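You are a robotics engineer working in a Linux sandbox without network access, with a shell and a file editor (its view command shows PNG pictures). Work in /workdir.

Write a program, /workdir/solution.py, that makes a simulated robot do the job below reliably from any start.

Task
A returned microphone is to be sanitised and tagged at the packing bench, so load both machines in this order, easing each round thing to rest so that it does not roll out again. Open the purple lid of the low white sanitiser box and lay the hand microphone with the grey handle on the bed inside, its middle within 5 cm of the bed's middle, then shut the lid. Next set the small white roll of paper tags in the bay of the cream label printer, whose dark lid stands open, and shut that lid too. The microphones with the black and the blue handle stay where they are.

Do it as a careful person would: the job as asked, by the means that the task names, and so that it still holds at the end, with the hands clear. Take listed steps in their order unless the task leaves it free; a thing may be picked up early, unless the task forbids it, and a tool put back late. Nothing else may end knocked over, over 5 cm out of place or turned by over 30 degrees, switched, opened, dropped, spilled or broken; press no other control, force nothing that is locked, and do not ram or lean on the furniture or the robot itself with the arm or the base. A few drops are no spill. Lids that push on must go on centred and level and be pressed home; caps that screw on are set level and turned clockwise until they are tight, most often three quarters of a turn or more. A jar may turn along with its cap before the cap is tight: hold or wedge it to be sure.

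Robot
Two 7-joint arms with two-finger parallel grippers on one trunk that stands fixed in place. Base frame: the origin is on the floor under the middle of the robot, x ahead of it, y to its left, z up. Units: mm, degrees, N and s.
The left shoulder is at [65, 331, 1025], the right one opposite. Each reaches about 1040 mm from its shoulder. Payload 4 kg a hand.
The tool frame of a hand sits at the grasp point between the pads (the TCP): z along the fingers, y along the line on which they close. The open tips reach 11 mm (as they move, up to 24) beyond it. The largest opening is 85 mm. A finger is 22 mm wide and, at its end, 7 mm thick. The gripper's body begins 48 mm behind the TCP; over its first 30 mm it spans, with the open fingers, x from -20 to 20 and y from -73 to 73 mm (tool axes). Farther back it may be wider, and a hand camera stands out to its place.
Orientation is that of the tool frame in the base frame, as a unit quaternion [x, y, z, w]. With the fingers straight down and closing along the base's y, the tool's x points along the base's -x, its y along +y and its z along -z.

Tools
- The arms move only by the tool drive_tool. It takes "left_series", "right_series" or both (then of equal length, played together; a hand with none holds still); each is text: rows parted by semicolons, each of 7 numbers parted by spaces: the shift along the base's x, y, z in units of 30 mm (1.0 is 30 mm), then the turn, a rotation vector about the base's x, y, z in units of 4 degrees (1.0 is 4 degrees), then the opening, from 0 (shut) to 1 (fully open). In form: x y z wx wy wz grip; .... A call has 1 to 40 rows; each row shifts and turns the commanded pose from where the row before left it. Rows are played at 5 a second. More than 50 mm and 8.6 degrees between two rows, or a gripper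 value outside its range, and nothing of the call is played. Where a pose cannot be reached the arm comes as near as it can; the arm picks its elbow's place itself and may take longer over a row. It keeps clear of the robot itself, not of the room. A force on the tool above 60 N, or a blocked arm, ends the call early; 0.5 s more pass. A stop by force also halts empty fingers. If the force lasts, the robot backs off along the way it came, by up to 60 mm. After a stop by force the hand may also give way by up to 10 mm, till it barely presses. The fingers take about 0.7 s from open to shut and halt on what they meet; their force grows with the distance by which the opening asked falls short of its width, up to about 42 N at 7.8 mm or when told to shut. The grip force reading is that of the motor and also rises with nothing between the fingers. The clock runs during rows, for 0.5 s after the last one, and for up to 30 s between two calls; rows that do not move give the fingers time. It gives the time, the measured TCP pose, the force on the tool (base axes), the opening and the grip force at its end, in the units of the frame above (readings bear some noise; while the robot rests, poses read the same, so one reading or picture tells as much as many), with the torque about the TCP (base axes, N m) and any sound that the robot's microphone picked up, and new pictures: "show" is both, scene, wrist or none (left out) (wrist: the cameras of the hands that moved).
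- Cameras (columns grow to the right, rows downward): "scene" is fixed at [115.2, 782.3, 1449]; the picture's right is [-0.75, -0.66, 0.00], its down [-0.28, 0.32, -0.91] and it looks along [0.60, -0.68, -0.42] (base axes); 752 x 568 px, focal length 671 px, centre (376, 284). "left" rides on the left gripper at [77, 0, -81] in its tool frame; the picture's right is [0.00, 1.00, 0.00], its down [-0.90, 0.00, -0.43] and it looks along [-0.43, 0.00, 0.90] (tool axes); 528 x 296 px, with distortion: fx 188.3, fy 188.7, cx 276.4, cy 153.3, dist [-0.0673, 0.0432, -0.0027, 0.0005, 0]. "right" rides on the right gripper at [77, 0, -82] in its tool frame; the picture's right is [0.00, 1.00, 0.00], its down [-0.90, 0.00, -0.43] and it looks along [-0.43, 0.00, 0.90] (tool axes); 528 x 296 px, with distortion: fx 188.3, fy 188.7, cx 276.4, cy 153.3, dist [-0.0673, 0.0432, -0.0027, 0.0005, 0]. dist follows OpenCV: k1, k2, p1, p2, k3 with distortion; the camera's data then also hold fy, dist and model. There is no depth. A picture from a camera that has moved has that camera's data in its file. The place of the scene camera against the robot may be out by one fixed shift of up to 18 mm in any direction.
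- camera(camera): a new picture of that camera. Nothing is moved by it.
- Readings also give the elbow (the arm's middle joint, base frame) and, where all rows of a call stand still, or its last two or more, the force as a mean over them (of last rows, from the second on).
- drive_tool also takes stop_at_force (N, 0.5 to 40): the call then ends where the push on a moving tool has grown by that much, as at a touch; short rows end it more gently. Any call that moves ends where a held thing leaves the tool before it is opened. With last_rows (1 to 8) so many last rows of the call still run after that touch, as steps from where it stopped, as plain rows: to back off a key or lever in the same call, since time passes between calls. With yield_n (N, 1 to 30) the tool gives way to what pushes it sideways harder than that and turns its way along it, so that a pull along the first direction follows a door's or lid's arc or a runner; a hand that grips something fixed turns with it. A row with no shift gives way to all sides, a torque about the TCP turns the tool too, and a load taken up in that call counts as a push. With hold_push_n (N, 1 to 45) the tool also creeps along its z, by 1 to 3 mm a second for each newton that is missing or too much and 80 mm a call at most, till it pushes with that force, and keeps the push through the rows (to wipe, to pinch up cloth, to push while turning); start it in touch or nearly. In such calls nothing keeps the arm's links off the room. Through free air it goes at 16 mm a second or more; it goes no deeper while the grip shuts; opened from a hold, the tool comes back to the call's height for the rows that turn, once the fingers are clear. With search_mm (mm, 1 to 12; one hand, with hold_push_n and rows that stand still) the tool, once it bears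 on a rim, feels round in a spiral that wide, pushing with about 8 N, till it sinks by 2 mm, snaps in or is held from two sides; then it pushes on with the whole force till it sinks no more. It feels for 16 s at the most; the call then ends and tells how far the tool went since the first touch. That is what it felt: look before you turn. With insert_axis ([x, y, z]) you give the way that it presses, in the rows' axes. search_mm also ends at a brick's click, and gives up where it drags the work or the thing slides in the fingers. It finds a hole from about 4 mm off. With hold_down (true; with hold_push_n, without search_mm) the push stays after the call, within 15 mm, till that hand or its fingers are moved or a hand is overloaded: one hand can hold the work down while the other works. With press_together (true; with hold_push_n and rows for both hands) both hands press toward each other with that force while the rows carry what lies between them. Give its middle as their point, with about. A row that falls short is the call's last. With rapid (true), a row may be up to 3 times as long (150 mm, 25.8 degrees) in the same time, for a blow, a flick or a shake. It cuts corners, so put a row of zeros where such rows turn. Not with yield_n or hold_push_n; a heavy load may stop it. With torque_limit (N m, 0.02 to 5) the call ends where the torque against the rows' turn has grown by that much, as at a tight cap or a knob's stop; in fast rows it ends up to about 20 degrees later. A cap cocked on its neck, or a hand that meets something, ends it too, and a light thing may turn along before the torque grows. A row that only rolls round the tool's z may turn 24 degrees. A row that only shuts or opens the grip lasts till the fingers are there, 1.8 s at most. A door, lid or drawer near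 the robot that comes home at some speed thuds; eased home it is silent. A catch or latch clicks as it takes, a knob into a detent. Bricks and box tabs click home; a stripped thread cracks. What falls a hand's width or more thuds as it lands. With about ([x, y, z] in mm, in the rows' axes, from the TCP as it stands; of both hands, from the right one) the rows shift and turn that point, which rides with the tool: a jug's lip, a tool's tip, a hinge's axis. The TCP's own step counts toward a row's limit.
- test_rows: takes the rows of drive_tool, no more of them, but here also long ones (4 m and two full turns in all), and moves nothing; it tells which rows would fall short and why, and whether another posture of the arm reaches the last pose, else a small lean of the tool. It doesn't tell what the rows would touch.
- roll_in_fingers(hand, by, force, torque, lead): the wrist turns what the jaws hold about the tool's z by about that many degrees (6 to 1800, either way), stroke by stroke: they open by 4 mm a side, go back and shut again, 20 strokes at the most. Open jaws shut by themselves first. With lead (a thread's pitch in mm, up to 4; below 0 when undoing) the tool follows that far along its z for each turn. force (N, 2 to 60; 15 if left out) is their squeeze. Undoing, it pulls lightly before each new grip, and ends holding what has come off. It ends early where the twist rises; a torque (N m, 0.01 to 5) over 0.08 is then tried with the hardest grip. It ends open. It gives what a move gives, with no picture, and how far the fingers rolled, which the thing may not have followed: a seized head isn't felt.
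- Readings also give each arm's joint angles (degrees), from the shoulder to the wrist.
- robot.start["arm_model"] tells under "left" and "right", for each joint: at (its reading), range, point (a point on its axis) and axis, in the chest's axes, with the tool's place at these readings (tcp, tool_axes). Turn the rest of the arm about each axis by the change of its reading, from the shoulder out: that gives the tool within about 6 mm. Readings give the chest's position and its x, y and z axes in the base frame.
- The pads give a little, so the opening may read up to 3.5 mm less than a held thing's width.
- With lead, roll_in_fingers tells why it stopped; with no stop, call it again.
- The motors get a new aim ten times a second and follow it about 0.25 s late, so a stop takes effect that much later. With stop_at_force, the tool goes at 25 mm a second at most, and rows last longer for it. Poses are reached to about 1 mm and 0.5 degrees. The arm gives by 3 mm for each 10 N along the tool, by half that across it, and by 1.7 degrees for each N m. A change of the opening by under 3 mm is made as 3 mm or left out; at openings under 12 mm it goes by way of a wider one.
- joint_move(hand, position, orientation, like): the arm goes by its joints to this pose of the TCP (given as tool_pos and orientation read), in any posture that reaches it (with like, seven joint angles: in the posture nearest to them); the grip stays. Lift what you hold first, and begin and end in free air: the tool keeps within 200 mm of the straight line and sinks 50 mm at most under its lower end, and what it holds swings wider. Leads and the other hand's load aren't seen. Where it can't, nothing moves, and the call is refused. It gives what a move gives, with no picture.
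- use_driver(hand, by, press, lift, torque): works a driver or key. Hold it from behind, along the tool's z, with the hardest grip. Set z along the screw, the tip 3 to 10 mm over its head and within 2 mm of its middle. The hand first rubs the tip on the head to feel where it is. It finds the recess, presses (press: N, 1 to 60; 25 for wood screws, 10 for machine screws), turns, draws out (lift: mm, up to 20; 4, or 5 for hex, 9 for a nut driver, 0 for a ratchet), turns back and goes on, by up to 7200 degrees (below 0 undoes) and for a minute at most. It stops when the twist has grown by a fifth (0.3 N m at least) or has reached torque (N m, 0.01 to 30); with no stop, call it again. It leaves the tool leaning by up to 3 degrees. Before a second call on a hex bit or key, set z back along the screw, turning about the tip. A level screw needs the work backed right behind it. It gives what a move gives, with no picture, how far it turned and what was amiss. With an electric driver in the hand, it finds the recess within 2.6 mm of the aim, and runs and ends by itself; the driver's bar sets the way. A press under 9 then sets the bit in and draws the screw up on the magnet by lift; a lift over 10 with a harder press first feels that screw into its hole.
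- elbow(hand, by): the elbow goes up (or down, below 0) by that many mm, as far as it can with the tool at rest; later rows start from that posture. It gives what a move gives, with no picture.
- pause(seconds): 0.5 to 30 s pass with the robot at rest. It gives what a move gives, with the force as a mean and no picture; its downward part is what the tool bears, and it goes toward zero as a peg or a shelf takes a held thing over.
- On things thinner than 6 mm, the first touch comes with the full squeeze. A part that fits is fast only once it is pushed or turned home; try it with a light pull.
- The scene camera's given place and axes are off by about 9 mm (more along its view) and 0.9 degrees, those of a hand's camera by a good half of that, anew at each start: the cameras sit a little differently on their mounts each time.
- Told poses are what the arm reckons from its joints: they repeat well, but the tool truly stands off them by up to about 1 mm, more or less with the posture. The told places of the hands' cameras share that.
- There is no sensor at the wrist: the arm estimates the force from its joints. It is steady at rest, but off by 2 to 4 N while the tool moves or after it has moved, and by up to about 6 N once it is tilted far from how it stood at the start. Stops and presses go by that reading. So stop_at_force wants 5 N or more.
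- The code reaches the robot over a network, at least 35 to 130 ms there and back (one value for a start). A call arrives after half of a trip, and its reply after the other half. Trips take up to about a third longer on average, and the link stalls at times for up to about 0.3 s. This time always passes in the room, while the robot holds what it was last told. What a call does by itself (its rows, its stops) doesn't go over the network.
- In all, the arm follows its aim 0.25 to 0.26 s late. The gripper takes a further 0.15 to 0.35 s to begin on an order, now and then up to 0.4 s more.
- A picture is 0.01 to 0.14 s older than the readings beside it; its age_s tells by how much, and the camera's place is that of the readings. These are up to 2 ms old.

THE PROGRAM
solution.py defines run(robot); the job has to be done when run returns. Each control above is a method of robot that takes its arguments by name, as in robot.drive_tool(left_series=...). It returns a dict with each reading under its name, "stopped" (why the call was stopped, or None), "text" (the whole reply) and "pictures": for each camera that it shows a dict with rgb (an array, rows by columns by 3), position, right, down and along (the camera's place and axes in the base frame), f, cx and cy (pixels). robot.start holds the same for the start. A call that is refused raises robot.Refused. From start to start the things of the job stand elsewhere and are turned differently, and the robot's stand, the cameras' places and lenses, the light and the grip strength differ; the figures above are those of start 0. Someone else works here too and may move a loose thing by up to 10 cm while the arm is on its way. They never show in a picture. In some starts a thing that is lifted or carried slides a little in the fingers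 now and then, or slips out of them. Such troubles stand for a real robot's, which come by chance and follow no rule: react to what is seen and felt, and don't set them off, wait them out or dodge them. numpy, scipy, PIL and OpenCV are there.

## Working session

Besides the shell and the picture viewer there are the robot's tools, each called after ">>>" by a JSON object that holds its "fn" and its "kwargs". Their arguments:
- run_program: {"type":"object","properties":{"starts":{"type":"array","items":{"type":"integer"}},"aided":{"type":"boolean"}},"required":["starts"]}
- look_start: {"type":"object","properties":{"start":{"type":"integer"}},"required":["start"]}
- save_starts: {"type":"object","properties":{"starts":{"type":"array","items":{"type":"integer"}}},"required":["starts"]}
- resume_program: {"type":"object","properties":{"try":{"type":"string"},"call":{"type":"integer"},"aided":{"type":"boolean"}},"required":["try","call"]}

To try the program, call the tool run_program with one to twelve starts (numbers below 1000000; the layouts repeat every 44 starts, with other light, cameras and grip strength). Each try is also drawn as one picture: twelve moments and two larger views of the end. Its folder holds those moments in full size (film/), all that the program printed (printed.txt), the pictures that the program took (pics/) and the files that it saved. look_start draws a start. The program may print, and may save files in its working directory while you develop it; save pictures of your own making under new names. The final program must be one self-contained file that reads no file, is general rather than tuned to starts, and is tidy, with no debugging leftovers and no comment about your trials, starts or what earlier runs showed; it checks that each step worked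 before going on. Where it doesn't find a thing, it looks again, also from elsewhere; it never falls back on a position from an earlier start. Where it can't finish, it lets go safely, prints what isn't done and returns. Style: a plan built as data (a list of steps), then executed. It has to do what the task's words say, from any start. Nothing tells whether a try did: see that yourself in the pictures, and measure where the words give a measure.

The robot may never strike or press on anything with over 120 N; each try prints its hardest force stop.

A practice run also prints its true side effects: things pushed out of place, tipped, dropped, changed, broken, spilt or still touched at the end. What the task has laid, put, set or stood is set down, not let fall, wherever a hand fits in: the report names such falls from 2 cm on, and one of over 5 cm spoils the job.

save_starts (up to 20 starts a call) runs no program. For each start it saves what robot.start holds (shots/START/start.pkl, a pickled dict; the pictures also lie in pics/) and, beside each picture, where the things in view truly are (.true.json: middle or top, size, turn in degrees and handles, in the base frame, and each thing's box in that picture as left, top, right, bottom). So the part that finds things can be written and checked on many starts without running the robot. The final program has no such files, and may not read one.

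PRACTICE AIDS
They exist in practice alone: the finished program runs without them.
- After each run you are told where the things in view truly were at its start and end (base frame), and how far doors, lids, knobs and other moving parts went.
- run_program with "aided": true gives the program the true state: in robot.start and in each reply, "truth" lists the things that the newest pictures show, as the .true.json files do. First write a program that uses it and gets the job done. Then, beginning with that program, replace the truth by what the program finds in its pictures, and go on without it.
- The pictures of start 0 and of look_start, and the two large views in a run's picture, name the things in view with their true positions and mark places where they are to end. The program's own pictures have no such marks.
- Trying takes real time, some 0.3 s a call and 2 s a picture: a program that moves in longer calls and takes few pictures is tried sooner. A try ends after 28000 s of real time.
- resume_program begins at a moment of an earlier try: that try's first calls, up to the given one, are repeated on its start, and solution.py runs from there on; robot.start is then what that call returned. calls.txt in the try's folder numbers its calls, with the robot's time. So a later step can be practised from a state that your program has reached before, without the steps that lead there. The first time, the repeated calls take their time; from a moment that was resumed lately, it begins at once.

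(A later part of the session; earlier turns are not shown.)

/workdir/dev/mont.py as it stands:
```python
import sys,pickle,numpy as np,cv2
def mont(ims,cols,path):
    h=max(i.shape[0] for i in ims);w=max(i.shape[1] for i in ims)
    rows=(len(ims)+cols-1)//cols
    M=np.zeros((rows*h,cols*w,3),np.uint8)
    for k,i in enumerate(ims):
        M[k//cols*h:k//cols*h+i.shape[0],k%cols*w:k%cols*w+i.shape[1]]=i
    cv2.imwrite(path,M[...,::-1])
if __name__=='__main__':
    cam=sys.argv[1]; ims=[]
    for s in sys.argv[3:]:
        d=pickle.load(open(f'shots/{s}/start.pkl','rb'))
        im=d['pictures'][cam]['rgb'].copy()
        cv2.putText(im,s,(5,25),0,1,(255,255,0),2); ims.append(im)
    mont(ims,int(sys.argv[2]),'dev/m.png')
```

```bash
cd /workdir; cat > dev/tab.py <<'E'
import json,pickle,numpy as np,os
for s in sorted(map(int,os.listdir('shots'))):
    T={}
    mics={}
    for c in ['scene','left','right']:
        for t in json.load(open(f'shots/{s}/pics/000_{c}.true.json'))['things']:
            if t['name']=='hand microphone': mics[tuple(t['centre'])]=t
            T[t['name']]=t
    d=pickle.load(open(f'shots/{s}/start.pkl','rb'))
    L=T.get('microphone sanitiser lid');P=T.get('label printer lid');R=T.get('tag roll')
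    f=lambda v:' '.join('%d'%x for x in v)
    a=lambda t:np.degrees(np.arctan2(-t['axis'][0],t['axis'][1]))
    print(s,'| S',L and (f(L['pivot']),round(a(L))),'| P',P and (f(P['pivot']),round(a(P)),P['now']),'| R',R and (f(R['centre']),R['size']),'| M',[(f(m['centre'][:2]),int(m['yaw'])) for m in mics.values()],'| ch',d['chest position'][2],'cam',f(d['pictures']['scene']['position']), 'L',f(d['left_tool_pos']),'R',f(d['right_tool_pos']))
E
python3 dev/tab.py | sed "s/np.float64//g; s/'//g"
```

```text
0 | S (940 410 924, 0) | P (950 -130 944, 0, 100.0) | R (568 -9 895, [62.0, 62.0, 30.0]) | M [(662 389, -76), (490 431, -80)] | ch 1024.7 cam 115 782 1449 L 304 221 1233 R 362 -99 1177
1 | S (940 410 924, 0) | P (950 -130 944, 0, 100.0) | R (579 -67 895, [62.0, 62.0, 30.0]) | M [(651 442, -75), (490 431, -80), (560 441, -85)] | ch 1024.8 cam 411 -1037 1416 L 270 609 1177 R 364 -93 1177
2 | S (940 410 924, 0) | P (950 -130 944, 0, 100.0) | R (615 -39 895, [62.0, 62.0, 30.0]) | M [(676 392, -94), (490 431, -80), (560 441, -85)] | ch 1024.8 cam 107 -561 1298 L 269 609 1177 R 370 -63 1177
3 | S (955 -375 924, -45) | P (580 -764 944, -45, 100.0) | R (308 -538 895, [62.0, 62.0, 30.0]) | M [(746 -165, 32), (651 -42, -125), (708 -84, -130)] | ch 1024.9 cam 694 834 1364 L 458 -31 1177 R 297 -454 1177
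4 | S (919 -410 924, -45) | P (545 -799 944, -45, 100.0) | R (260 -532 895, [62.0, 62.0, 30.0]) | M [(729 -162, -135), (616 -77, -125), (673 -119, -130)] | ch 1024.6 cam 539 810 1290 L 457 -46 1177 R 401 -471 1177
5 | S (410 919 924, 45) | P (799 544 944, 45, 100.0) | R (430 346 895, [62.0, 62.0, 30.0]) | M [(227 686, -44), (77 616, -35)] | ch 1024.8 cam -1105 899 1747 L 337 426 1178 R 369 72 1177
6 | S (940 460 924, 0) | P (950 -80 944, 0, 100.0) | R (550 27 895, [62.0, 62.0, 30.0]) | M [(637 527, 83), (490 481, -80), (560 491, -85)] | ch 1024.9 cam 100 799 1434 L 354 293 1222 R 374 -34 1224
7 | S (940 410 924, 0) | P (950 -130 944, 0, 100.0) | R (524 -42 895, [62.0, 62.0, 30.0]) | M [(630 451, -90), (490 431, -80)] | ch 1025.0 cam 69 762 1424 L 305 218 1245 R 366 -84 1178
8 | S (410 919 924, 45) | P (799 544 944, 45, 100.0) | R (532 234 895, [62.0, 62.0, 30.0]) | M [(162 729, -45), (77 616, -35), (120 673, -40)] | ch 1024.7 cam -424 847 1378 L 315 442 1177 R 370 66 1177
9 | S (940 410 924, 0) | P (950 -130 944, 0, 100.0) | R (562 -53 895, [62.0, 62.0, 30.0]) | M [(688 416, 89), (490 431, -80), (560 441, -85)] | ch 1024.8 cam 126 785 1371 L 359 287 1177 R 371 -59 1177
10 | S (940 410 924, 0) | P (950 -130 944, 0, 100.0) | R (527 -178 895, [62.0, 62.0, 30.0]) | M [(667 344, -79), (490 431, -80)] | ch 1024.8 cam 50 1125 1582 L 319 198 1219 R 367 -82 1177
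11 | S (940 410 924, 0) | P (950 -130 944, 0, 100.0) | R (592 -144 895, [62.0, 62.0, 30.0]) | M [(630 451, -90), (490 431, -80), (560 441, -85)] | ch 1024.9 cam 292 888 1394 L 384 252 1177 R 368 -76 1177
12 | S (940 460 924, 0) | P (950 -80 944, 0, 100.0) | R (523 -110 895, [62.0, 62.0, 30.0]) | M [(630 501, -90), (490 481, -80), (560 491, -85)] | ch 1024.7 cam 115 1215 1541 L 380 258 1177 R 364 -92 1177
13 | S (940 460 924, 0) | P (950 -80 944, 0, 100.0) | R (548 -114 895, [62.0, 62.0, 30.0]) | M [(630 501, -90)] | ch 1024.7 cam -267 1434 1681 L 313 208 1219 R 457 -40 1177
14 | S (940 410 924, 0) | P (950 -130 944, 0, 100.0) | R (594 -99 895, [62.0, 62.0, 30.0]) | M [(648 557, -90), (490 431, -80), (560 441, -85)] | ch 1024.8 cam -2 760 1335 L 386 249 1177 R 373 -48 1214
15 | S (940 410 924, 0) | P (950 -130 944, 0, 100.0) | R (591 -38 895, [62.0, 62.0, 30.0]) | M [(670 501, -107), (490 431, -80)] | ch 1024.9 cam 146 -527 1312 L 293 235 1254 R 366 -88 1177
16 | S (940 410 924, 0) | P (950 -130 944, 0, 100.0) | R (580 -136 895, [62.0, 62.0, 30.0]) | M [(661 434, 99), (490 431, -80), (560 441, -85)] | ch 1024.7 cam -35 1133 1289 L 391 241 1178 R 368 -75 1177
17 | S (919 -410 924, -45) | P (545 -799 944, -45, 100.0) | R (288 -469 895, [62.0, 62.0, 30.0]) | M [(669 -259, -161), (616 -77, -125), (673 -119, -130)] | ch 1024.7 cam 874 382 1388 L 459 -6 1177 R 338 -425 1178
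18 | S (940 410 924, 0) | P (950 -130 944, 0, 100.0) | R (527 -160 895, [62.0, 62.0, 30.0]) | M [(644 504, -104), (490 431, -80), (560 441, -85)] | ch 1024.8 cam 214 913 1397 L 316 204 1207 R 364 -93 1176
19 | S (940 460 924, 0) | P (950 -80 944, 0, 100.0) | R (557 -19 895, [62.0, 62.0, 30.0]) | M [(651 400, 93), (490 481, -80), (560 491, -85)] | ch 1024.9 cam 2 717 1289 L 374 268 1177 R 456 -48 1177
20 | S (919 -410 924, -45) | P (544 -799 944, -45, 100.0) | R (307 -437 895, [62.0, 62.0, 30.0]) | M [(740 -177, 50), (616 -77, -125)] | ch 1024.6 cam 927 413 1364 L 375 -21 1232 R 344 -420 1177
21 | S (940 410 924, 0) | P (950 -130 944, 0, 100.0) | R (590 -63 895, [62.0, 62.0, 30.0]) | M [(674 507, 105), (490 431, -80), (560 441, -85)] | ch 1024.8 cam -94 -848 1350 L 267 612 1178 R 367 -80 1177
22 | S (940 460 924, 0) | P (950 -80 944, 0, 100.0) | R (556 -101 895, [62.0, 62.0, 30.0]) | M [(648 430, -76), (490 481, -80), (560 491, -85)] | ch 1024.9 cam 203 869 1422 L 368 275 1177 R 365 -84 1177
23 | S (940 410 924, 0) | P (950 -130 944, 0, 100.0) | R (563 -177 895, [62.0, 62.0, 30.0]) | M [(652 485, -81), (490 431, -80)] | ch 1024.7 cam 187 -1409 1582 L 272 608 1208 R 370 -65 1177
24 | S (940 410 924, 0) | P (950 -130 944, 0, 100.0) | R (546 -177 895, [62.0, 62.0, 30.0]) | M [(660 437, 72), (490 431, -80)] | ch 1024.9 cam 7 1322 1423 L 273 607 1210 R 365 -87 1177
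25 | S (955 -374 924, -45) | P (580 -763 944, -45, 100.0) | R (293 -557 895, [62.0, 62.0, 30.0]) | M [(721 -208, 26), (651 -41, -125)] | ch 1024.8 cam 770 448 1444 L 369 -69 1177 R 339 -424 1178
26 | S (940 410 924, 0) | P (950 -130 944, 0, 100.0) | R (535 -48 895, [62.0, 62.0, 30.0]) | M [(670 352, -104), (490 431, -80), (560 441, -85)] | ch 1024.7 cam 368 953 1305 L 366 277 1177 R 368 -74 1177
27 | S (940 410 924, 0) | P (950 -130 944, 0, 100.0) | R (543 -149 895, [62.0, 62.0, 30.0]) | M [(630 451, -90), (490 431, -80), (560 441, -85)] | ch 1024.6 cam 122 806 1292 L 384 250 1177 R 364 -94 1210
28 | S (940 460 924, 0) | P (950 -80 944, 0, 100.0) | R (577 -46 895, [62.0, 62.0, 30.0]) | M [(666 390, -107), (490 481, -80), (560 491, -85)] | ch 1024.8 cam 77 1177 1563 L 357 288 1177 R 457 -49 1177
29 | S (919 -410 924, -45) | P (544 -799 944, -45, 100.0) | R (287 -569 895, [62.0, 62.0, 30.0]) | M [(761 -187, -128)] | ch 1024.9 cam 917 726 1594 L 375 -2 1239 R 304 -450 1177
30 | S (940 410 924, 0) | P (950 -130 944, 0, 100.0) | R (576 -74 895, [62.0, 62.0, 30.0]) | M [(630 451, -90), (490 431, -80)] | ch 1024.9 cam 263 910 1392 L 323 192 1212 R 368 -76 1177
31 | S (940 460 924, 0) | P (950 -80 944, 0, 100.0) | R (611 -129 895, [62.0, 62.0, 30.0]) | M [(669 503, 77), (490 481, -80), (560 491, -85)] | ch 1024.8 cam 504 -630 1228 L 382 255 1177 R 457 -49 1178
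32 | S (919 -410 924, -45) | P (545 -799 944, -45, 100.0) | R (279 -472 895, [62.0, 62.0, 30.0]) | M [(729 -162, -135), (616 -77, -125), (673 -119, -130)] | ch 1024.8 cam 514 503 1258 L 369 -69 1178 R 251 -385 1236
33 | S (940 410 924, 0) | P (950 -130 944, 0, 100.0) | R (539 -59 895, [62.0, 62.0, 30.0]) | M [(615 291, 3), (490 431, -80)] | ch 1024.8 cam 233 -999 1394 L 274 607 1220 R 365 -88 1177
34 | S (955 -375 924, -45) | P (580 -764 944, -45, 100.0) | R (270 -472 895, [62.0, 62.0, 30.0]) | M [(639 -213, 127), (651 -42, -125), (708 -84, -130)] | ch 1024.8 cam 860 438 1359 L 459 -22 1178 R 356 -411 1213
35 | S (940 410 924, 0) | P (950 -130 944, 0, 100.0) | R (546 -157 895, [62.0, 62.0, 30.0]) | M [(568 282, 3), (490 431, -80), (560 441, -85)] | ch 1024.8 cam 151 838 1245 L 396 233 1177 R 368 -73 1177
36 | S (955 -375 924, -45) | P (580 -764 944, -45, 100.0) | R (381 -433 895, [62.0, 62.0, 30.0]) | M [(749 -150, -133), (651 -42, -125), (708 -84, -130)] | ch 1024.8 cam 693 444 1441 L 458 -30 1178 R 335 -426 1207
37 | S (940 460 924, 0) | P (950 -80 944, 0, 100.0) | R (527 -110 895, [62.0, 62.0, 30.0]) | M [(667 432, 92), (490 481, -80), (560 491, -85)] | ch 1024.7 cam 175 871 1355 L 381 258 1178 R 375 -30 1242
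38 | S (940 460 924, 0) | P (950 -80 944, 0, 100.0) | R (583 17 895, [62.0, 62.0, 30.0]) | M [(643 368, 96)] | ch 1025.0 cam -43 1107 1607 L 304 220 1238 R 369 -69 1177
39 | S (940 410 924, 0) | P (950 -130 944, 0, 100.0) | R (551 -66 895, [62.0, 62.0, 30.0]) | M [(672 522, -94), (490 431, -80), (560 441, -85)] | ch 1024.9 cam 396 997 1422 L 360 285 1198 R 360 -107 1178
40 | S (940 410 924, 0) | P (950 -130 944, 0, 100.0) | R (580 -54 895, [62.0, 62.0, 30.0]) | M [(669 349, 98), (490 431, -80), (560 441, -85)] | ch 1024.8 cam 212 837 1401 L 364 280 1177 R 369 -71 1177
41 | S (940 410 924, 0) | P (950 -130 944, 0, 100.0) | R (600 -21 895, [62.0, 62.0, 30.0]) | M [(657 513, 103), (490 431, -80)] | ch 1024.9 cam 128 854 1448 L 316 203 1215 R 368 -71 1177
42 | S (919 -410 924, -45) | P (545 -799 944, -45, 100.0) | R (204 -549 895, [62.0, 62.0, 30.0]) | M [(642 -273, -143), (616 -77, -125), (673 -119, -130)] | ch 1024.9 cam -323 -636 1330 L 369 -67 1177 R 300 -348 1218
43 | S (940 410 924, 0) | P (950 -130 944, 0, 100.0) | R (587 -55 895, [62.0, 62.0, 30.0]) | M [(643 386, 89), (490 431, -80)] | ch 1024.7 cam 345 949 1367 L 319 199 1240 R 365 -90 1177
44 | S (940 410 924, 0) | P (950 -130 944, 0, 100.0) | R (568 -9 895, [62.0, 62.0, 30.0]) | M [(662 389, -76), (490 431, -80), (560 441, -85)] | ch 1024.7 cam 321 1066 1428 L 270 609 1177 R 367 -79 1207
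45 | S (940 410 924, 0) | P (950 -130 944, 0, 100.0) | R (579 -67 895, [62.0, 62.0, 30.0]) | M [(651 442, -75), (490 431, -80)] | ch 1024.7 cam -20 -794 1635 L 270 609 1214 R 371 -55 1200
46 | S (940 410 924, 0) | P (950 -130 944, 0, 100.0) | R (615 -39 895, [62.0, 62.0, 30.0]) | M [(676 392, -94), (490 431, -80), (560 441, -85)] | ch 1024.7 cam 411 1075 1479 L 268 609 1177 R 359 -109 1177
47 | S (955 -375 924, -45) | P (580 -764 944, -45, 100.0) | R (308 -538 895, [62.0, 62.0, 30.0]) | M [(746 -165, 32), (651 -42, -125)] | ch 1025.0 cam 752 477 1381 L 370 -66 1177 R 301 -452 1177
88 | S (940 410 924, 0) | P (950 -130 944, 0, 100.0) | R (568 -9 895, [62.0, 62.0, 30.0]) | M [(662 389, -76), (490 431, -80), (560 441, -85)] | ch 1024.6 cam 217 875 1292 L 395 233 1177 R 368 -74 1212
89 | S (940 410 924, 0) | P (950 -130 944, 0, 100.0) | R (579 -67 895, [62.0, 62.0, 30.0]) | M [(651 442, -75), (490 431, -80), (560 441, -85)] | ch 1024.8 cam 40 1168 1367 L 397 230 1177 R 370 -68 1211
```

```bash
cd /workdir; cat > dev/lib0.py <<'E'
import numpy as np, pickle, cv2
from scipy.spatial.transform import Rotation as Rot
def tool_axes(heading, tilt, roll=0.0):
    """fingers lean `tilt` deg from straight down toward `heading`; camera on top"""
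    down = np.diag([1.0, -1.0, -1.0])
    return (Rot.from_euler('z', heading, degrees=True)*Rot.from_euler('y', -tilt, degrees=True)).as_matrix() @ down @ Rot.from_euler('z', roll, degrees=True).as_matrix()
class Dev:
    def __init__(s, robot):
        s.r=robot; s.last=robot.start; s.grip={h:min(1,robot.start[h+'_width']/85) for h in('left','right')}; s.shots=[]
    def pose(s,h):
        return np.array(s.last[h+'_tool_pos'],float), Rot.from_quat(s.last[h+'_orientation']).as_matrix()
    def rows(s,h,poses,mm=30,deg=7,grip=None,start=None):
        p,R=start or s.pose(h); out=[]
        g=s.grip[h] if grip is None else grip
        for q,Q in poses:
            q=np.array(q,float); Q=R if Q is None else Q
            d=q-p; w=Rot.from_matrix(Q@R.T).as_rotvec(degrees=True)
            n=max(1,int(np.ceil(max(np.linalg.norm(d)/mm,np.linalg.norm(w)/deg))))
            out+= [np.r_[d/n/30,w/n/4,g]]*n
            p,R=q,Q
        return out
    def play(s,h,rows,**kw):
        for i in range(0,len(rows),40):
            t=';'.join(' '.join('%.5f'%v for v in r) for r in rows[i:i+40])
            s.last=s.r.drive_tool(**{h+'_series':t},**kw)
            s.grip[h]=rows[min(i+39,len(rows)-1)][6]
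            if s.last['stopped']: print('STOP',s.last['stopped']); break
        return s.last
    def go(s,h,poses,mm=30,deg=7,grip=None,**kw):
        r=s.play(h,s.rows(h,poses,mm,deg,grip),**kw)
        s.say(h,poses[-1]); return r
    def say(s,h,goal=None):
        p,R=s.pose(h); e=''
        if goal is not None:
            e='err %s'%np.round(p-np.array(goal[0]),1)
            if goal[1] is not None: e+=' %.1fdeg'%np.degrees(Rot.from_matrix(R@goal[1].T).magnitude())
        L=s.last
        print('t%.1f'%L['t'],h,p,e,'F',L[h+'_contact_force'],'w',L[h+'_width'],L[h+'_gripper_force'],'j',np.round(L[h+'_joint angles']).astype(int).tolist(),'el',np.round(L[h+'_elbow']).astype(int).tolist(),[l for l in L['text'].split('\n') if 'sound' in l.lower() or 'heard' in l.lower()])
    def setgrip(s,h,g,**kw):
        s.play(h,[np.r_[0,0,0,0,0,0,g]]*2,**kw); s.say(h)
    def snap(s,cam,tag=''):
        r=s.r.camera(camera=cam)
        pic=dict(r['pictures'][cam]); pic['cam']=cam; pic['tag']=tag
        if cam!='scene':
            src=r if cam+'_tool_pos' in r else s.last
            pic['tcp']=np.array(src[cam+'_tool_pos']); pic['quat']=np.array(src[cam+'_orientation']); pic['width']=src[cam+'_width']
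        pic['truth']=r.get('truth')
        s.shots.append(pic); return pic
    def flip(s,h):
        j=s.last[h+'_joint angles'][6]; ax=np.array(s.r.start['arm_model'][h]['axis'][6])
        n=int(np.ceil(abs(j)/20)); w=-j/n*ax/4
        s.play(h,[np.r_[0,0,0,w,s.grip[h]]]*n); s.say(h)
    def save(s,name='shots.pkl'):
        pickle.dump(s.shots,open(name,'wb'))
E
cat > dev/e1.py <<'E'
def run(robot):
    d=Dev(robot)
    r=robot.camera(camera='left'); print(r.keys()); print(r['text'])
    try:
        d.flip('left'); d.flip('right')
        T=tool_axes
        d.go('left',[((500,380,1200),T(0,30))]); d.snap('left'); 
        d.go('left',[((720,410,1150),T(0,35))]); d.snap('left')
        d.go('left',[((800,410,1060),T(0,35))]); d.snap('left')
        d.go('left',[((750,410,990),T(0,60))]); d.snap('left'); d.snap('scene')
        d.go('left',[((770,410,1010),T(0,45))]); d.snap('left')
        d.go('left',[((770,340,1010),T(35,55))]); d.snap('left')
        d.go('left',[((770,480,1010),T(-25,55))]); d.snap('left')
        d.go('left',[((720,410,1020),T(0,85))]); d.snap('left')
        d.go('left',[((600,440,1020),T(0,20))]); d.snap('left')
        d.go('left',[((400,450,1200),T(0,20))])
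        d.go('right',[((500,-100,1200),T(20,30))]); d.snap('right')
        d.go('right',[((560,-20,990),T(20,20))]); d.snap('right')
        d.go('right',[((750,-130,1100),T(10,35))]); d.snap('right')
        d.go('right',[((830,-130,1020),T(0,45))]); d.snap('right'); d.snap('scene')
        d.go('right',[((880,-130,1000),T(0,50))]); d.snap('right')
        d.go('right',[((860,-130,1020),T(0,75))]); d.snap('right')
        d.go('right',[((850,-170,1020),T(30,60))]); d.snap('right')
        d.go('right',[((850,-80,1030),T(-10,60))]); d.snap('right'); d.snap('scene')
        print(d.last['text'])
        r=robot.test_rows(right_series='5 0 0 0 0 0 1; 3 0 0 0 0 0 1'); print(r)
    finally:
        d.save()
E
cat dev/lib0.py dev/e1.py > solution.py
```

```text
(no output)
```

>>> {"fn": "run_program", "kwargs": {"starts": [0], "aided": true}}

```text
start 0: the program ran to its end; ended at 46 s after 42 calls; force stops 0; side effects: none; picture: runs/004_start0/film.png
truly, at the start (base frame, mm): microphone sanitiser lid middle [879.0, 410.0, 966.0], turned to -0.0 degrees (shut 0.0, open 100.0); hand microphone middle [662.0, 389.0, 902.0], turned -76.0 degrees; tag roll middle [568.0, -9.0, 895.0], turned 15.0 degrees; label printer roll bay top [900.0, -130.0, 942.0], turned -90.0 degrees; label printer lid middle [986.0, -130.0, 992.0], turned to 100.0 degrees (shut 0.0, open 100.0); battery pack middle [500.0, 90.0, 890.0], turned -80.0 degrees; uncrimped badge middle [510.0, -270.0, 883.0], turned -90.0 degrees; battery pack middle [500.0, 200.0, 890.0], turned -90.0 degrees; uncrimped badge middle [510.0, -340.0, 883.0], turned -90.0 degrees; field recorder record key middle [626.0, 95.0, 917.0], slid to -0.0 (shut 0.0, open 3.0); hand microphone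 middle [490.0, 431.0, 902.0], turned -80.0 degrees; field recorder  switch middle [619.0, 160.0, 919.0], turned to -7.0 degrees (shut -7.0, open 7.0)
truly, at the end (base frame, mm): microphone sanitiser lid middle [879.0, 410.0, 966.0], turned to -0.0 degrees (shut 0.0, open 100.0); hand microphone middle [662.0, 389.0, 902.0], turned -76.0 degrees; tag roll middle [568.0, -9.0, 895.0], turned 15.0 degrees; label printer roll bay top [900.0, -130.0, 942.0], turned -90.0 degrees; label printer lid middle [986.0, -130.0, 992.0], turned to 100.0 degrees (shut 0.0, open 100.0); label printer middle [810.0, -130.0, 914.0], turned -90.0 degrees; pack charger bay contact middle [955.0, 95.0, 916.0], slid to -0.0 (shut 0.0, open 7.0); label printer cord middle [1058.0, -143.0, 927.0]; field recorder battery lid middle [731.0, 123.0, 936.0], turned to -0.0 degrees (shut 0.0, open 100.0); pack charger middle [930.0, 130.0, 901.0], turned -90.0 degrees; label printer plug middle [1122.0, -150.0, 1051.0], turned -90.0 degrees; pack charger  switch middle [900.0, 165.0, 912.0], turned to -7.0 degrees (shut -7.0, open 7.0); field recorder middle [707.0, 121.0, 904.0], turned -86.0 degrees; field recorder record key middle [626.0, 95.0, 917.0], slid to -0.0 (shut 0.0, open 3.0); badge press middle [815.0, -370.0, 955.0], turned -90.0 degrees; pack charger cord middle [1071.0, 116.0, 931.0]
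truly, parts that move: microphone sanitiser lid turns from 0 (shut) to 100 (open) degrees: -0 at the start, -0 to -0 on the way, -0 at the end; label printer lid turns from 0 (shut) to 100 (open) degrees: 100 at the start, 100 to 100 on the way, 100 at the end; field recorder record key slides from 0 (shut) to 3 (open) mm: -0 at the start, -0 to -0 on the way, -0 at the end; field recorder  switch turns from -7 (shut) to 7 (open) degrees: -7 at the start, -7 to -7 on the way, -7 at the end; microphone sanitiser start key slides from 0 (shut) to 3 (open) mm: -0 at the start, -0 to -0 on the way, -0 at the end; microphone sanitiser power switch turns from -7 (shut) to 7 (open) degrees: -7 at the start, -7 to -7 on the way, -7 at the end; field recorder battery lid turns from 0 (shut) to 100 (open) degrees: -0 at the start, -0 to -0 on the way, -0 at the end; pack charger  switch turns from -7 (shut) to 7 (open) degrees: -7 at the start, -7 to -7 on the way, -7 at the end
tre': [662.0, 389.0, 902.0], 'size': [160.0, 44.0, 46.0], 'yaw': -76.0, 'tilt': 1, 'foot_top_z': [878.0, 926.0]}, {'name': 'tag roll', 'centre': [568.0, -9.0, 895.0], 'size': [62.0, 62.0, 30.0], 'yaw': 15.0, 'tilt': 0, 'foot_top_z': [880.0, 910.0]}, {'name': 'label printer roll bay', 'top': [900.0, -130.0, 942.0], 'size': [72.0, 72.0], 'yaw': -90.0}, {'name': 'label printer lid', 'centre': [986.0, -130.0, 992.0], 'handles': [[1007.0, -130.0, 1048.0]], 'moves': 'turns', 'axis': [0.0, 1.0, 0.0], 'pivot': [950.0, -130.0, 944.0], 'now': 100.0, 'shut_open': [0.0, 100.0]}, {'name': 'label printer', 'centre': [810.0, -130.0, 914.0], 'size': [160.0, 300.0, 68.0], 'yaw': -90.0, 'tilt': 0, 'foot_top_z': [880.0, 948.0]}, {'name': 'pack charger bay contact', 'centre': [955.0, 95.0, 916.0], 'moves': 'slides', 'axis':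 [0.0, -1.0, 0.0], 'now': -0.0, 'shut_open': [0.0, 7.0]}, {'name': 'label printer cord', 'centre': [1058.0, -143.0, 927.0], 'corners': [[959.0, -130.0, 900.0], [959.0, -130.0, 900.0], [1113.0, -150.0, 1015.0], [1113.0, -150.0, 1015.0]], 'top_z': 1022.0}, {'name': 'field recorder battery lid', 'centre': [731.0, 123.0, 936.0], 'handles': [[688.0, 120.0, 941.0]], 'moves': 'turns', 'axis': [-0.07, 1.0, 0.0], 'pivot': [770.0, 126.0, 919.0], 'now': -0.0, 'shut_open': [0.0, 100.0]}, {'name': 'pack charger', 'centre': [930.0, 130.0, 901.0], 'size': [120.0, 120.0, 42.0], 'yaw': -90.0, 'tilt': 0, 'foot_top_z': [880.0, 922.0]}, {'name': 'label printer plug', 'centre': [1122.0, -150.0, 1051.0], 'size': [46.0, 46.0, 40.0], 'yaw': -90.0, 'tilt': 90, 'foot_top_z': [1028.0, 1074.0]}, {'name': 'pack charger  switch', 'centre': [900.0, 165.0, 912.0], 'handles': [[908.0, 165.0, 917.0]], 'moves': 'turns', 'axis': [0.0, 1.0, 0.0], 'pivot': [900.0, 165.0, 912.0], 'now': -7.0, 'shut_open': [-7.0, 7.0]}, {'name': 'field recorder', 'centre': [707.0, 121.0, 904.0], 'size': [140.0, 224.0, 49.0], 'yaw': -86.0, 'tilt': 0, 'foot_top_z': [880.0, 929.0]}, {'name': 'field recorder record key', 'centre': [626.0, 95.0, 917.0], 'handles': [[626.0, 95.0, 921.0]], 'moves': 'slides', 'axis': [0.0, 0.0, -1.0], 'now': -0.0, 'shut_open': [0.0, 3.0]}, {'name': 'badge press', 'centre': [815.0, -370.0, 955.0], 'size': [140.0, 270.0, 150.0], 'yaw': -90.0, 'tilt': 0, 'foot_top_z': [880.0, 1030.0]}, {'name': 'pack charger cord', 'centre': [1071.0, 116.0, 931.0], 'corners': [[989.0, 130.0, 900.0], [989.0, 130.0, 900.0], [1113.0, 110.0, 1015.0], [1113.0, 110.0, 1015.0]], 'top_z': 1022.0}], 'pictures': {}}
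```

```bash
cd /workdir; ls runs/004_start0 runs/004_start0/pics | head -30; cut -c1-420 runs/004_start0/printed.txt | grep -v "^left_\|^right_" | head -40; cat > dev/show.py <<'E'
import sys,pickle,numpy as np,cv2
sys.path.insert(0,'dev')
from mont import mont
S=pickle.load(open(sys.argv[1],'rb')); sc=float(sys.argv[2]); cols=int(sys.argv[3])
idx=[int(a) for a in sys.argv[4:]] or range(len(S))
ims=[]
for i in idx:
    im=cv2.resize(S[i]['rgb'],None,fx=sc,fy=sc,interpolation=cv2.INTER_CUBIC)
    cv2.putText(im,f"{i} {S[i].get('tag','')}",(5,22),0,.7,(255,255,0),2); ims.append(im)
mont(ims,cols,'dev/m.png')
E
python3 dev/show.py runs/004_start0/shots.pkl 2 2 1 2 3 5 6 8
```

```text
runs/004_start0:
calls.txt
film
film.png
pics
printed.txt
shots.pkl
solution.py

runs/004_start0/pics:
000_left.json
000_left.png
000_right.json
000_right.png
000_scene.json
000_scene.png
001_left.json
001_left.png
006_left.json
006_left.png
008_left.json
008_left.png
011_left.json
011_left.png
013_left.json
013_left.png
014_scene.json
014_scene.png
016_left.json
016_left.png
dict_keys(['stopped', 'text', 'taken', 'truth', 'pictures'])
taken
t3.1 left [ 304.   221.7 1233.5]  F [0.9, -1.3, 0.3] w 85.1 0.0 j [-20, -4, -38, 75, -3, 109, 13] el [26, 325, 1444] []
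t6.1 right [ 362.4  -99.  1177.4]  F [-0.2, -0.3, 0.4] w 85.1 0.1 j [69, 10, 42, 73, -7, 99, 8] el [95, -257, 1438] []
t8.5 left [ 500.4  380.4 1200.4] err [0.4 0.4 0.4] 0.3deg F [-1.3, -0.8, -0.2] w 85.1 0.1 j [-31, -3, -19, 88, -8, 65, 13] el [37, 323, 1445] []
t10.8 left [ 720.7  408.5 1149.9] err [ 0.7 -1.5 -0.1] 0.4deg F [-0.7, -0.3, -0.5] w 85.1 0.1 j [-21, 26, -21, 65, 8, 55, 3] el [230, 403, 1403] []
t12.4 left [ 799.6  411.  1059.4] err [-0.4  1.  -0.6] 0.7deg F [1.0, 0.6, -0.9] w 85.1 0.0 j [-17, 39, -18, 61, 11, 46, 1] el [308, 411, 1355] []
t14.2 left [749.9 410.3 991. ] err [-0.1  0.3  1. ] 0.1deg F [0.1, 0.7, -0.5] w 85.1 0.1 j [-19, 33, -12, 107, 14, -18, -3] el [272, 410, 1380] []
t15.6 left [ 769.8  410.1 1008.8] err [-0.2  0.1 -1.2] 0.4deg F [-0.1, 1.8, -0.9] w 85.1 0.0 j [-21, 34, -19, 86, 12, 17, -1] el [274, 419, 1376] []
t17.7 left [ 770.4  339.7 1010.7] err [ 0.4 -0.3  0.7] 0.2deg F [1.0, 0.7, 0.0] w 85.1 0.0 j [45, 46, 54, 86, 9, 21, -57] el [284, 118, 1311] []
t20.9 left [ 769.9  479.7 1010.9] err [-0.1 -0.3  0.9] 0.5deg F [0.3, 1.9, 0.8] w 85.1 0.1 j [-61, 69, -86, 78, 56, 36, 15] el [238, 678, 1180] []
t23.8 left [ 720.   410.9 1019.3] err [ 0.   0.9 -0.7] 0.5deg F [0.5, 3.6, 0.3] w 85.1 0.1 j [-30, 43, -24, 123, 11, -65, 12] el [303, 478, 1335] []
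t26.8 left [ 599.7  439.4 1020.3] err [-0.3 -0.6  0.3] 0.2deg F [0.8, -0.3, -1.6] w 85.1 0.1 j [-36, 24, -32, 88, 12, 51, 3] el [195, 435, 1409] []
t29.2 left [ 399.4  449.9 1199.5] err [-0.6 -0.1 -0.5] 0.2deg F [0.8, -1.7, -1.1] w 85.1 0.1 j [-58, -7, -25, 87, -14, 82, 33] el [27, 289, 1442] []
t30.8 right [ 500.5 -100.4 1199.7] err [ 0.5 -0.4 -0.3] 0.4deg F [0.5, 1.7, -2.1] w 85.1 0.0 j [69, 4, 42, 82, 1, 65, -7] el [79, -300, 1444] []
t33.1 right [559.5 -19.9 990. ] err [-0.5  0.1  0. ] 0.5deg F [-0.1, 0.7, -0.4] w 85.1 0.0 j [58, 30, 38, 86, -20, 50, 2] el [179, -151, 1387] []
t35.8 right [ 750.4 -129.1 1100.1] err [0.4 0.9 0.1] 0.5deg F [-0.5, 0.9, -0.9] w 85.1 0.0 j [37, 36, 39, 63, -26, 54, 9] el [262, -185, 1364] []
t37.4 right [ 829.8 -130.  1020.1] err [-0.2  0.   0.1] 0.4deg F [1.4, 0.7, -0.1] w 85.1 0.2 j [39, 47, 42, 65, -29, 33, -1] el [305, -140, 1309] []
t38.6 right [ 879.9 -129.9  999.6] err [-0.1  0.1 -0.4] 0.3deg F [1.1, 0.7, -1.4] w 85.1 0.1 j [36, 53, 40, 61, -31, 26, -2] el [338, -137, 1275] []
t40.3 right [ 859.4 -129.7 1020.8] err [-0.6  0.3  0.8] 0.4deg F [3.0, -0.5, -1.1] w 85.1 0.0 j [38, 49, 29, 87, -27, -23, -1] el [316, -137, 1298] []
t42.9 right [ 850.1 -170.2 1019.4] err [ 0.1 -0.2 -0.6] 0.3deg F [1.7, -0.2, -2.2] w 85.1 0.1 j [-19, 51, -44, 76, 25, 8, 12] el [363, -444, 1293] []
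t46.0 right [ 850.9  -81.9 1030.1] err [ 0.9 -1.9  0.1] 0.2deg F [2.7, 0.2, -0.5] w 85.1 0.1 j [52, 56, 54, 66, -10, 21, -38] el [281, -59, 1258] []
t: 46.0
right joints allow a turn about the tool's z of: [170.0, -260.0]
chest position: [-0.1, -0.1, 1024.7]
chest axes: [[1.0, 0.0, 0.0], [0.0, 1.0, 0.0], [0.0, 0.0, 1.0]]
{'stopped': None, 'text': 'right hand would fall short: row 1, 2 (row 1: joint 4 at its end (1 is at the shoulder); short by 20.0 mm and 0.0 degrees; no clear posture reaches the last pose from here)', 'right hand would fall short': 'row 1, 2 (row 1: joint 4 at its end (1 is at the shoulder); short by 20.0 mm and 0.0 degrees; no clear posture reaches the last pose from here)', 'truth': [{'name': 'microphone sanitiser
```

View /workdir/dev/m.png

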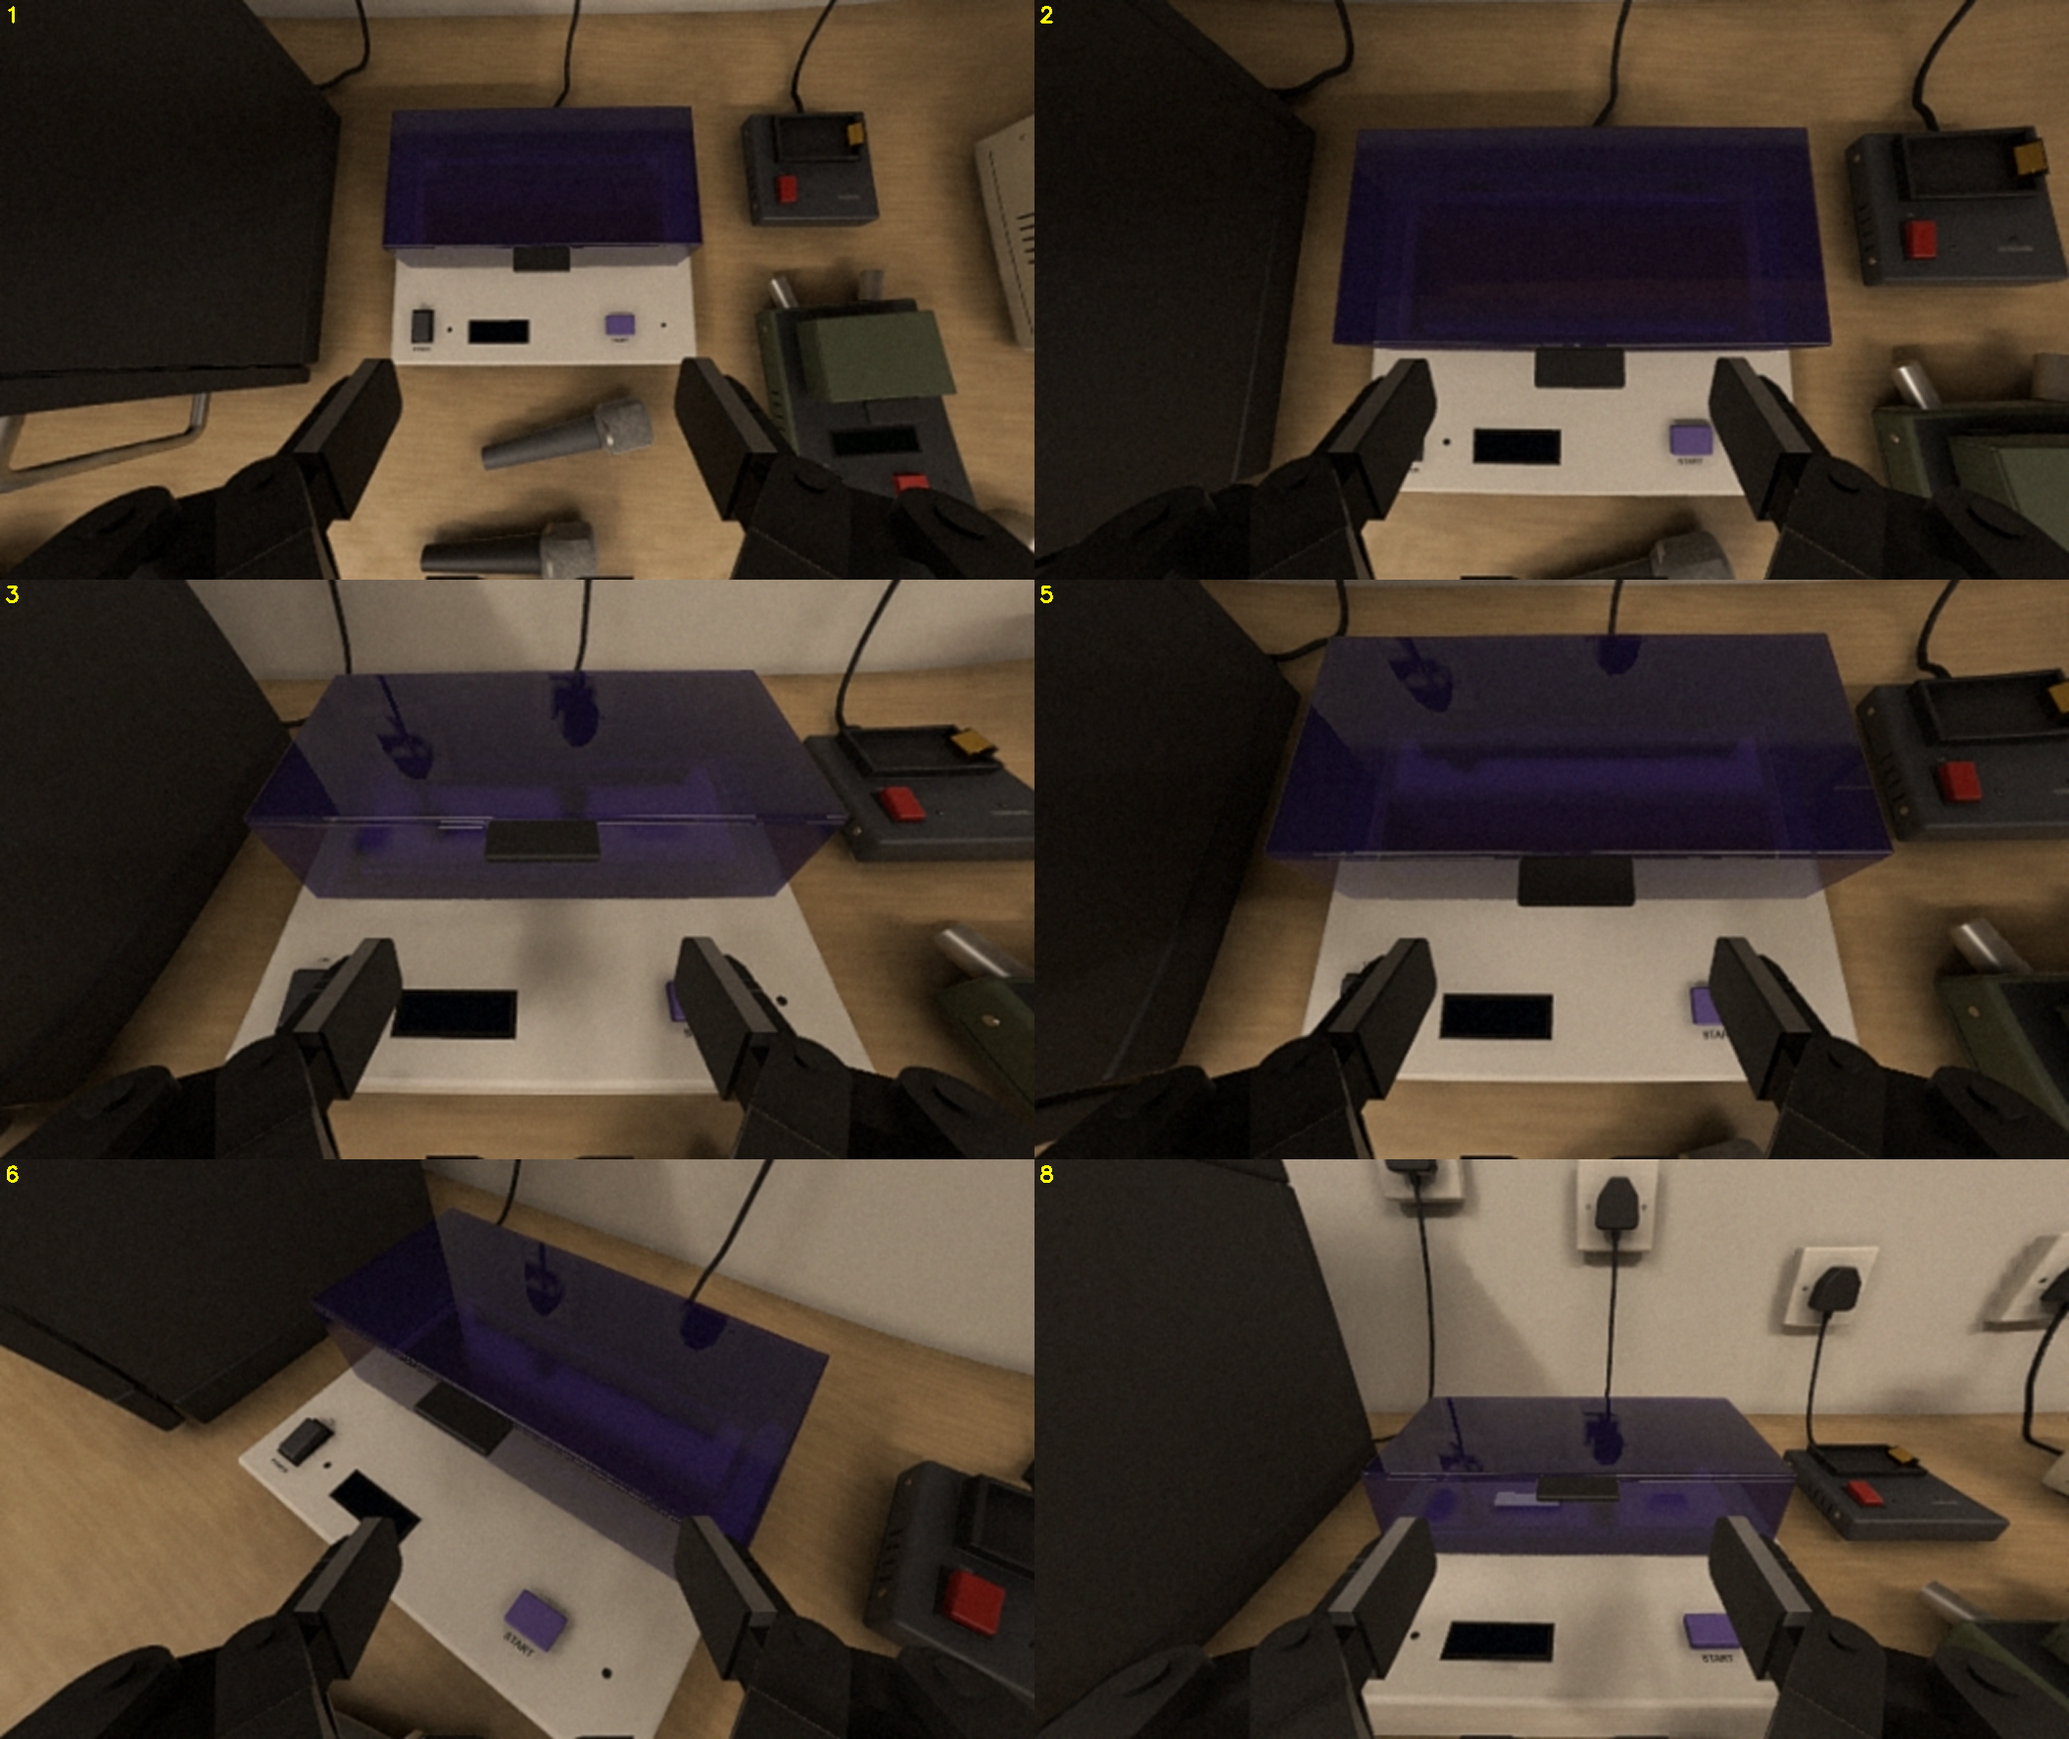

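```bash
cd /workdir; python3 dev/show.py runs/004_start0/shots.pkl 1.8 2 11 12 13 15 16 17
```

```text
(no output)
```

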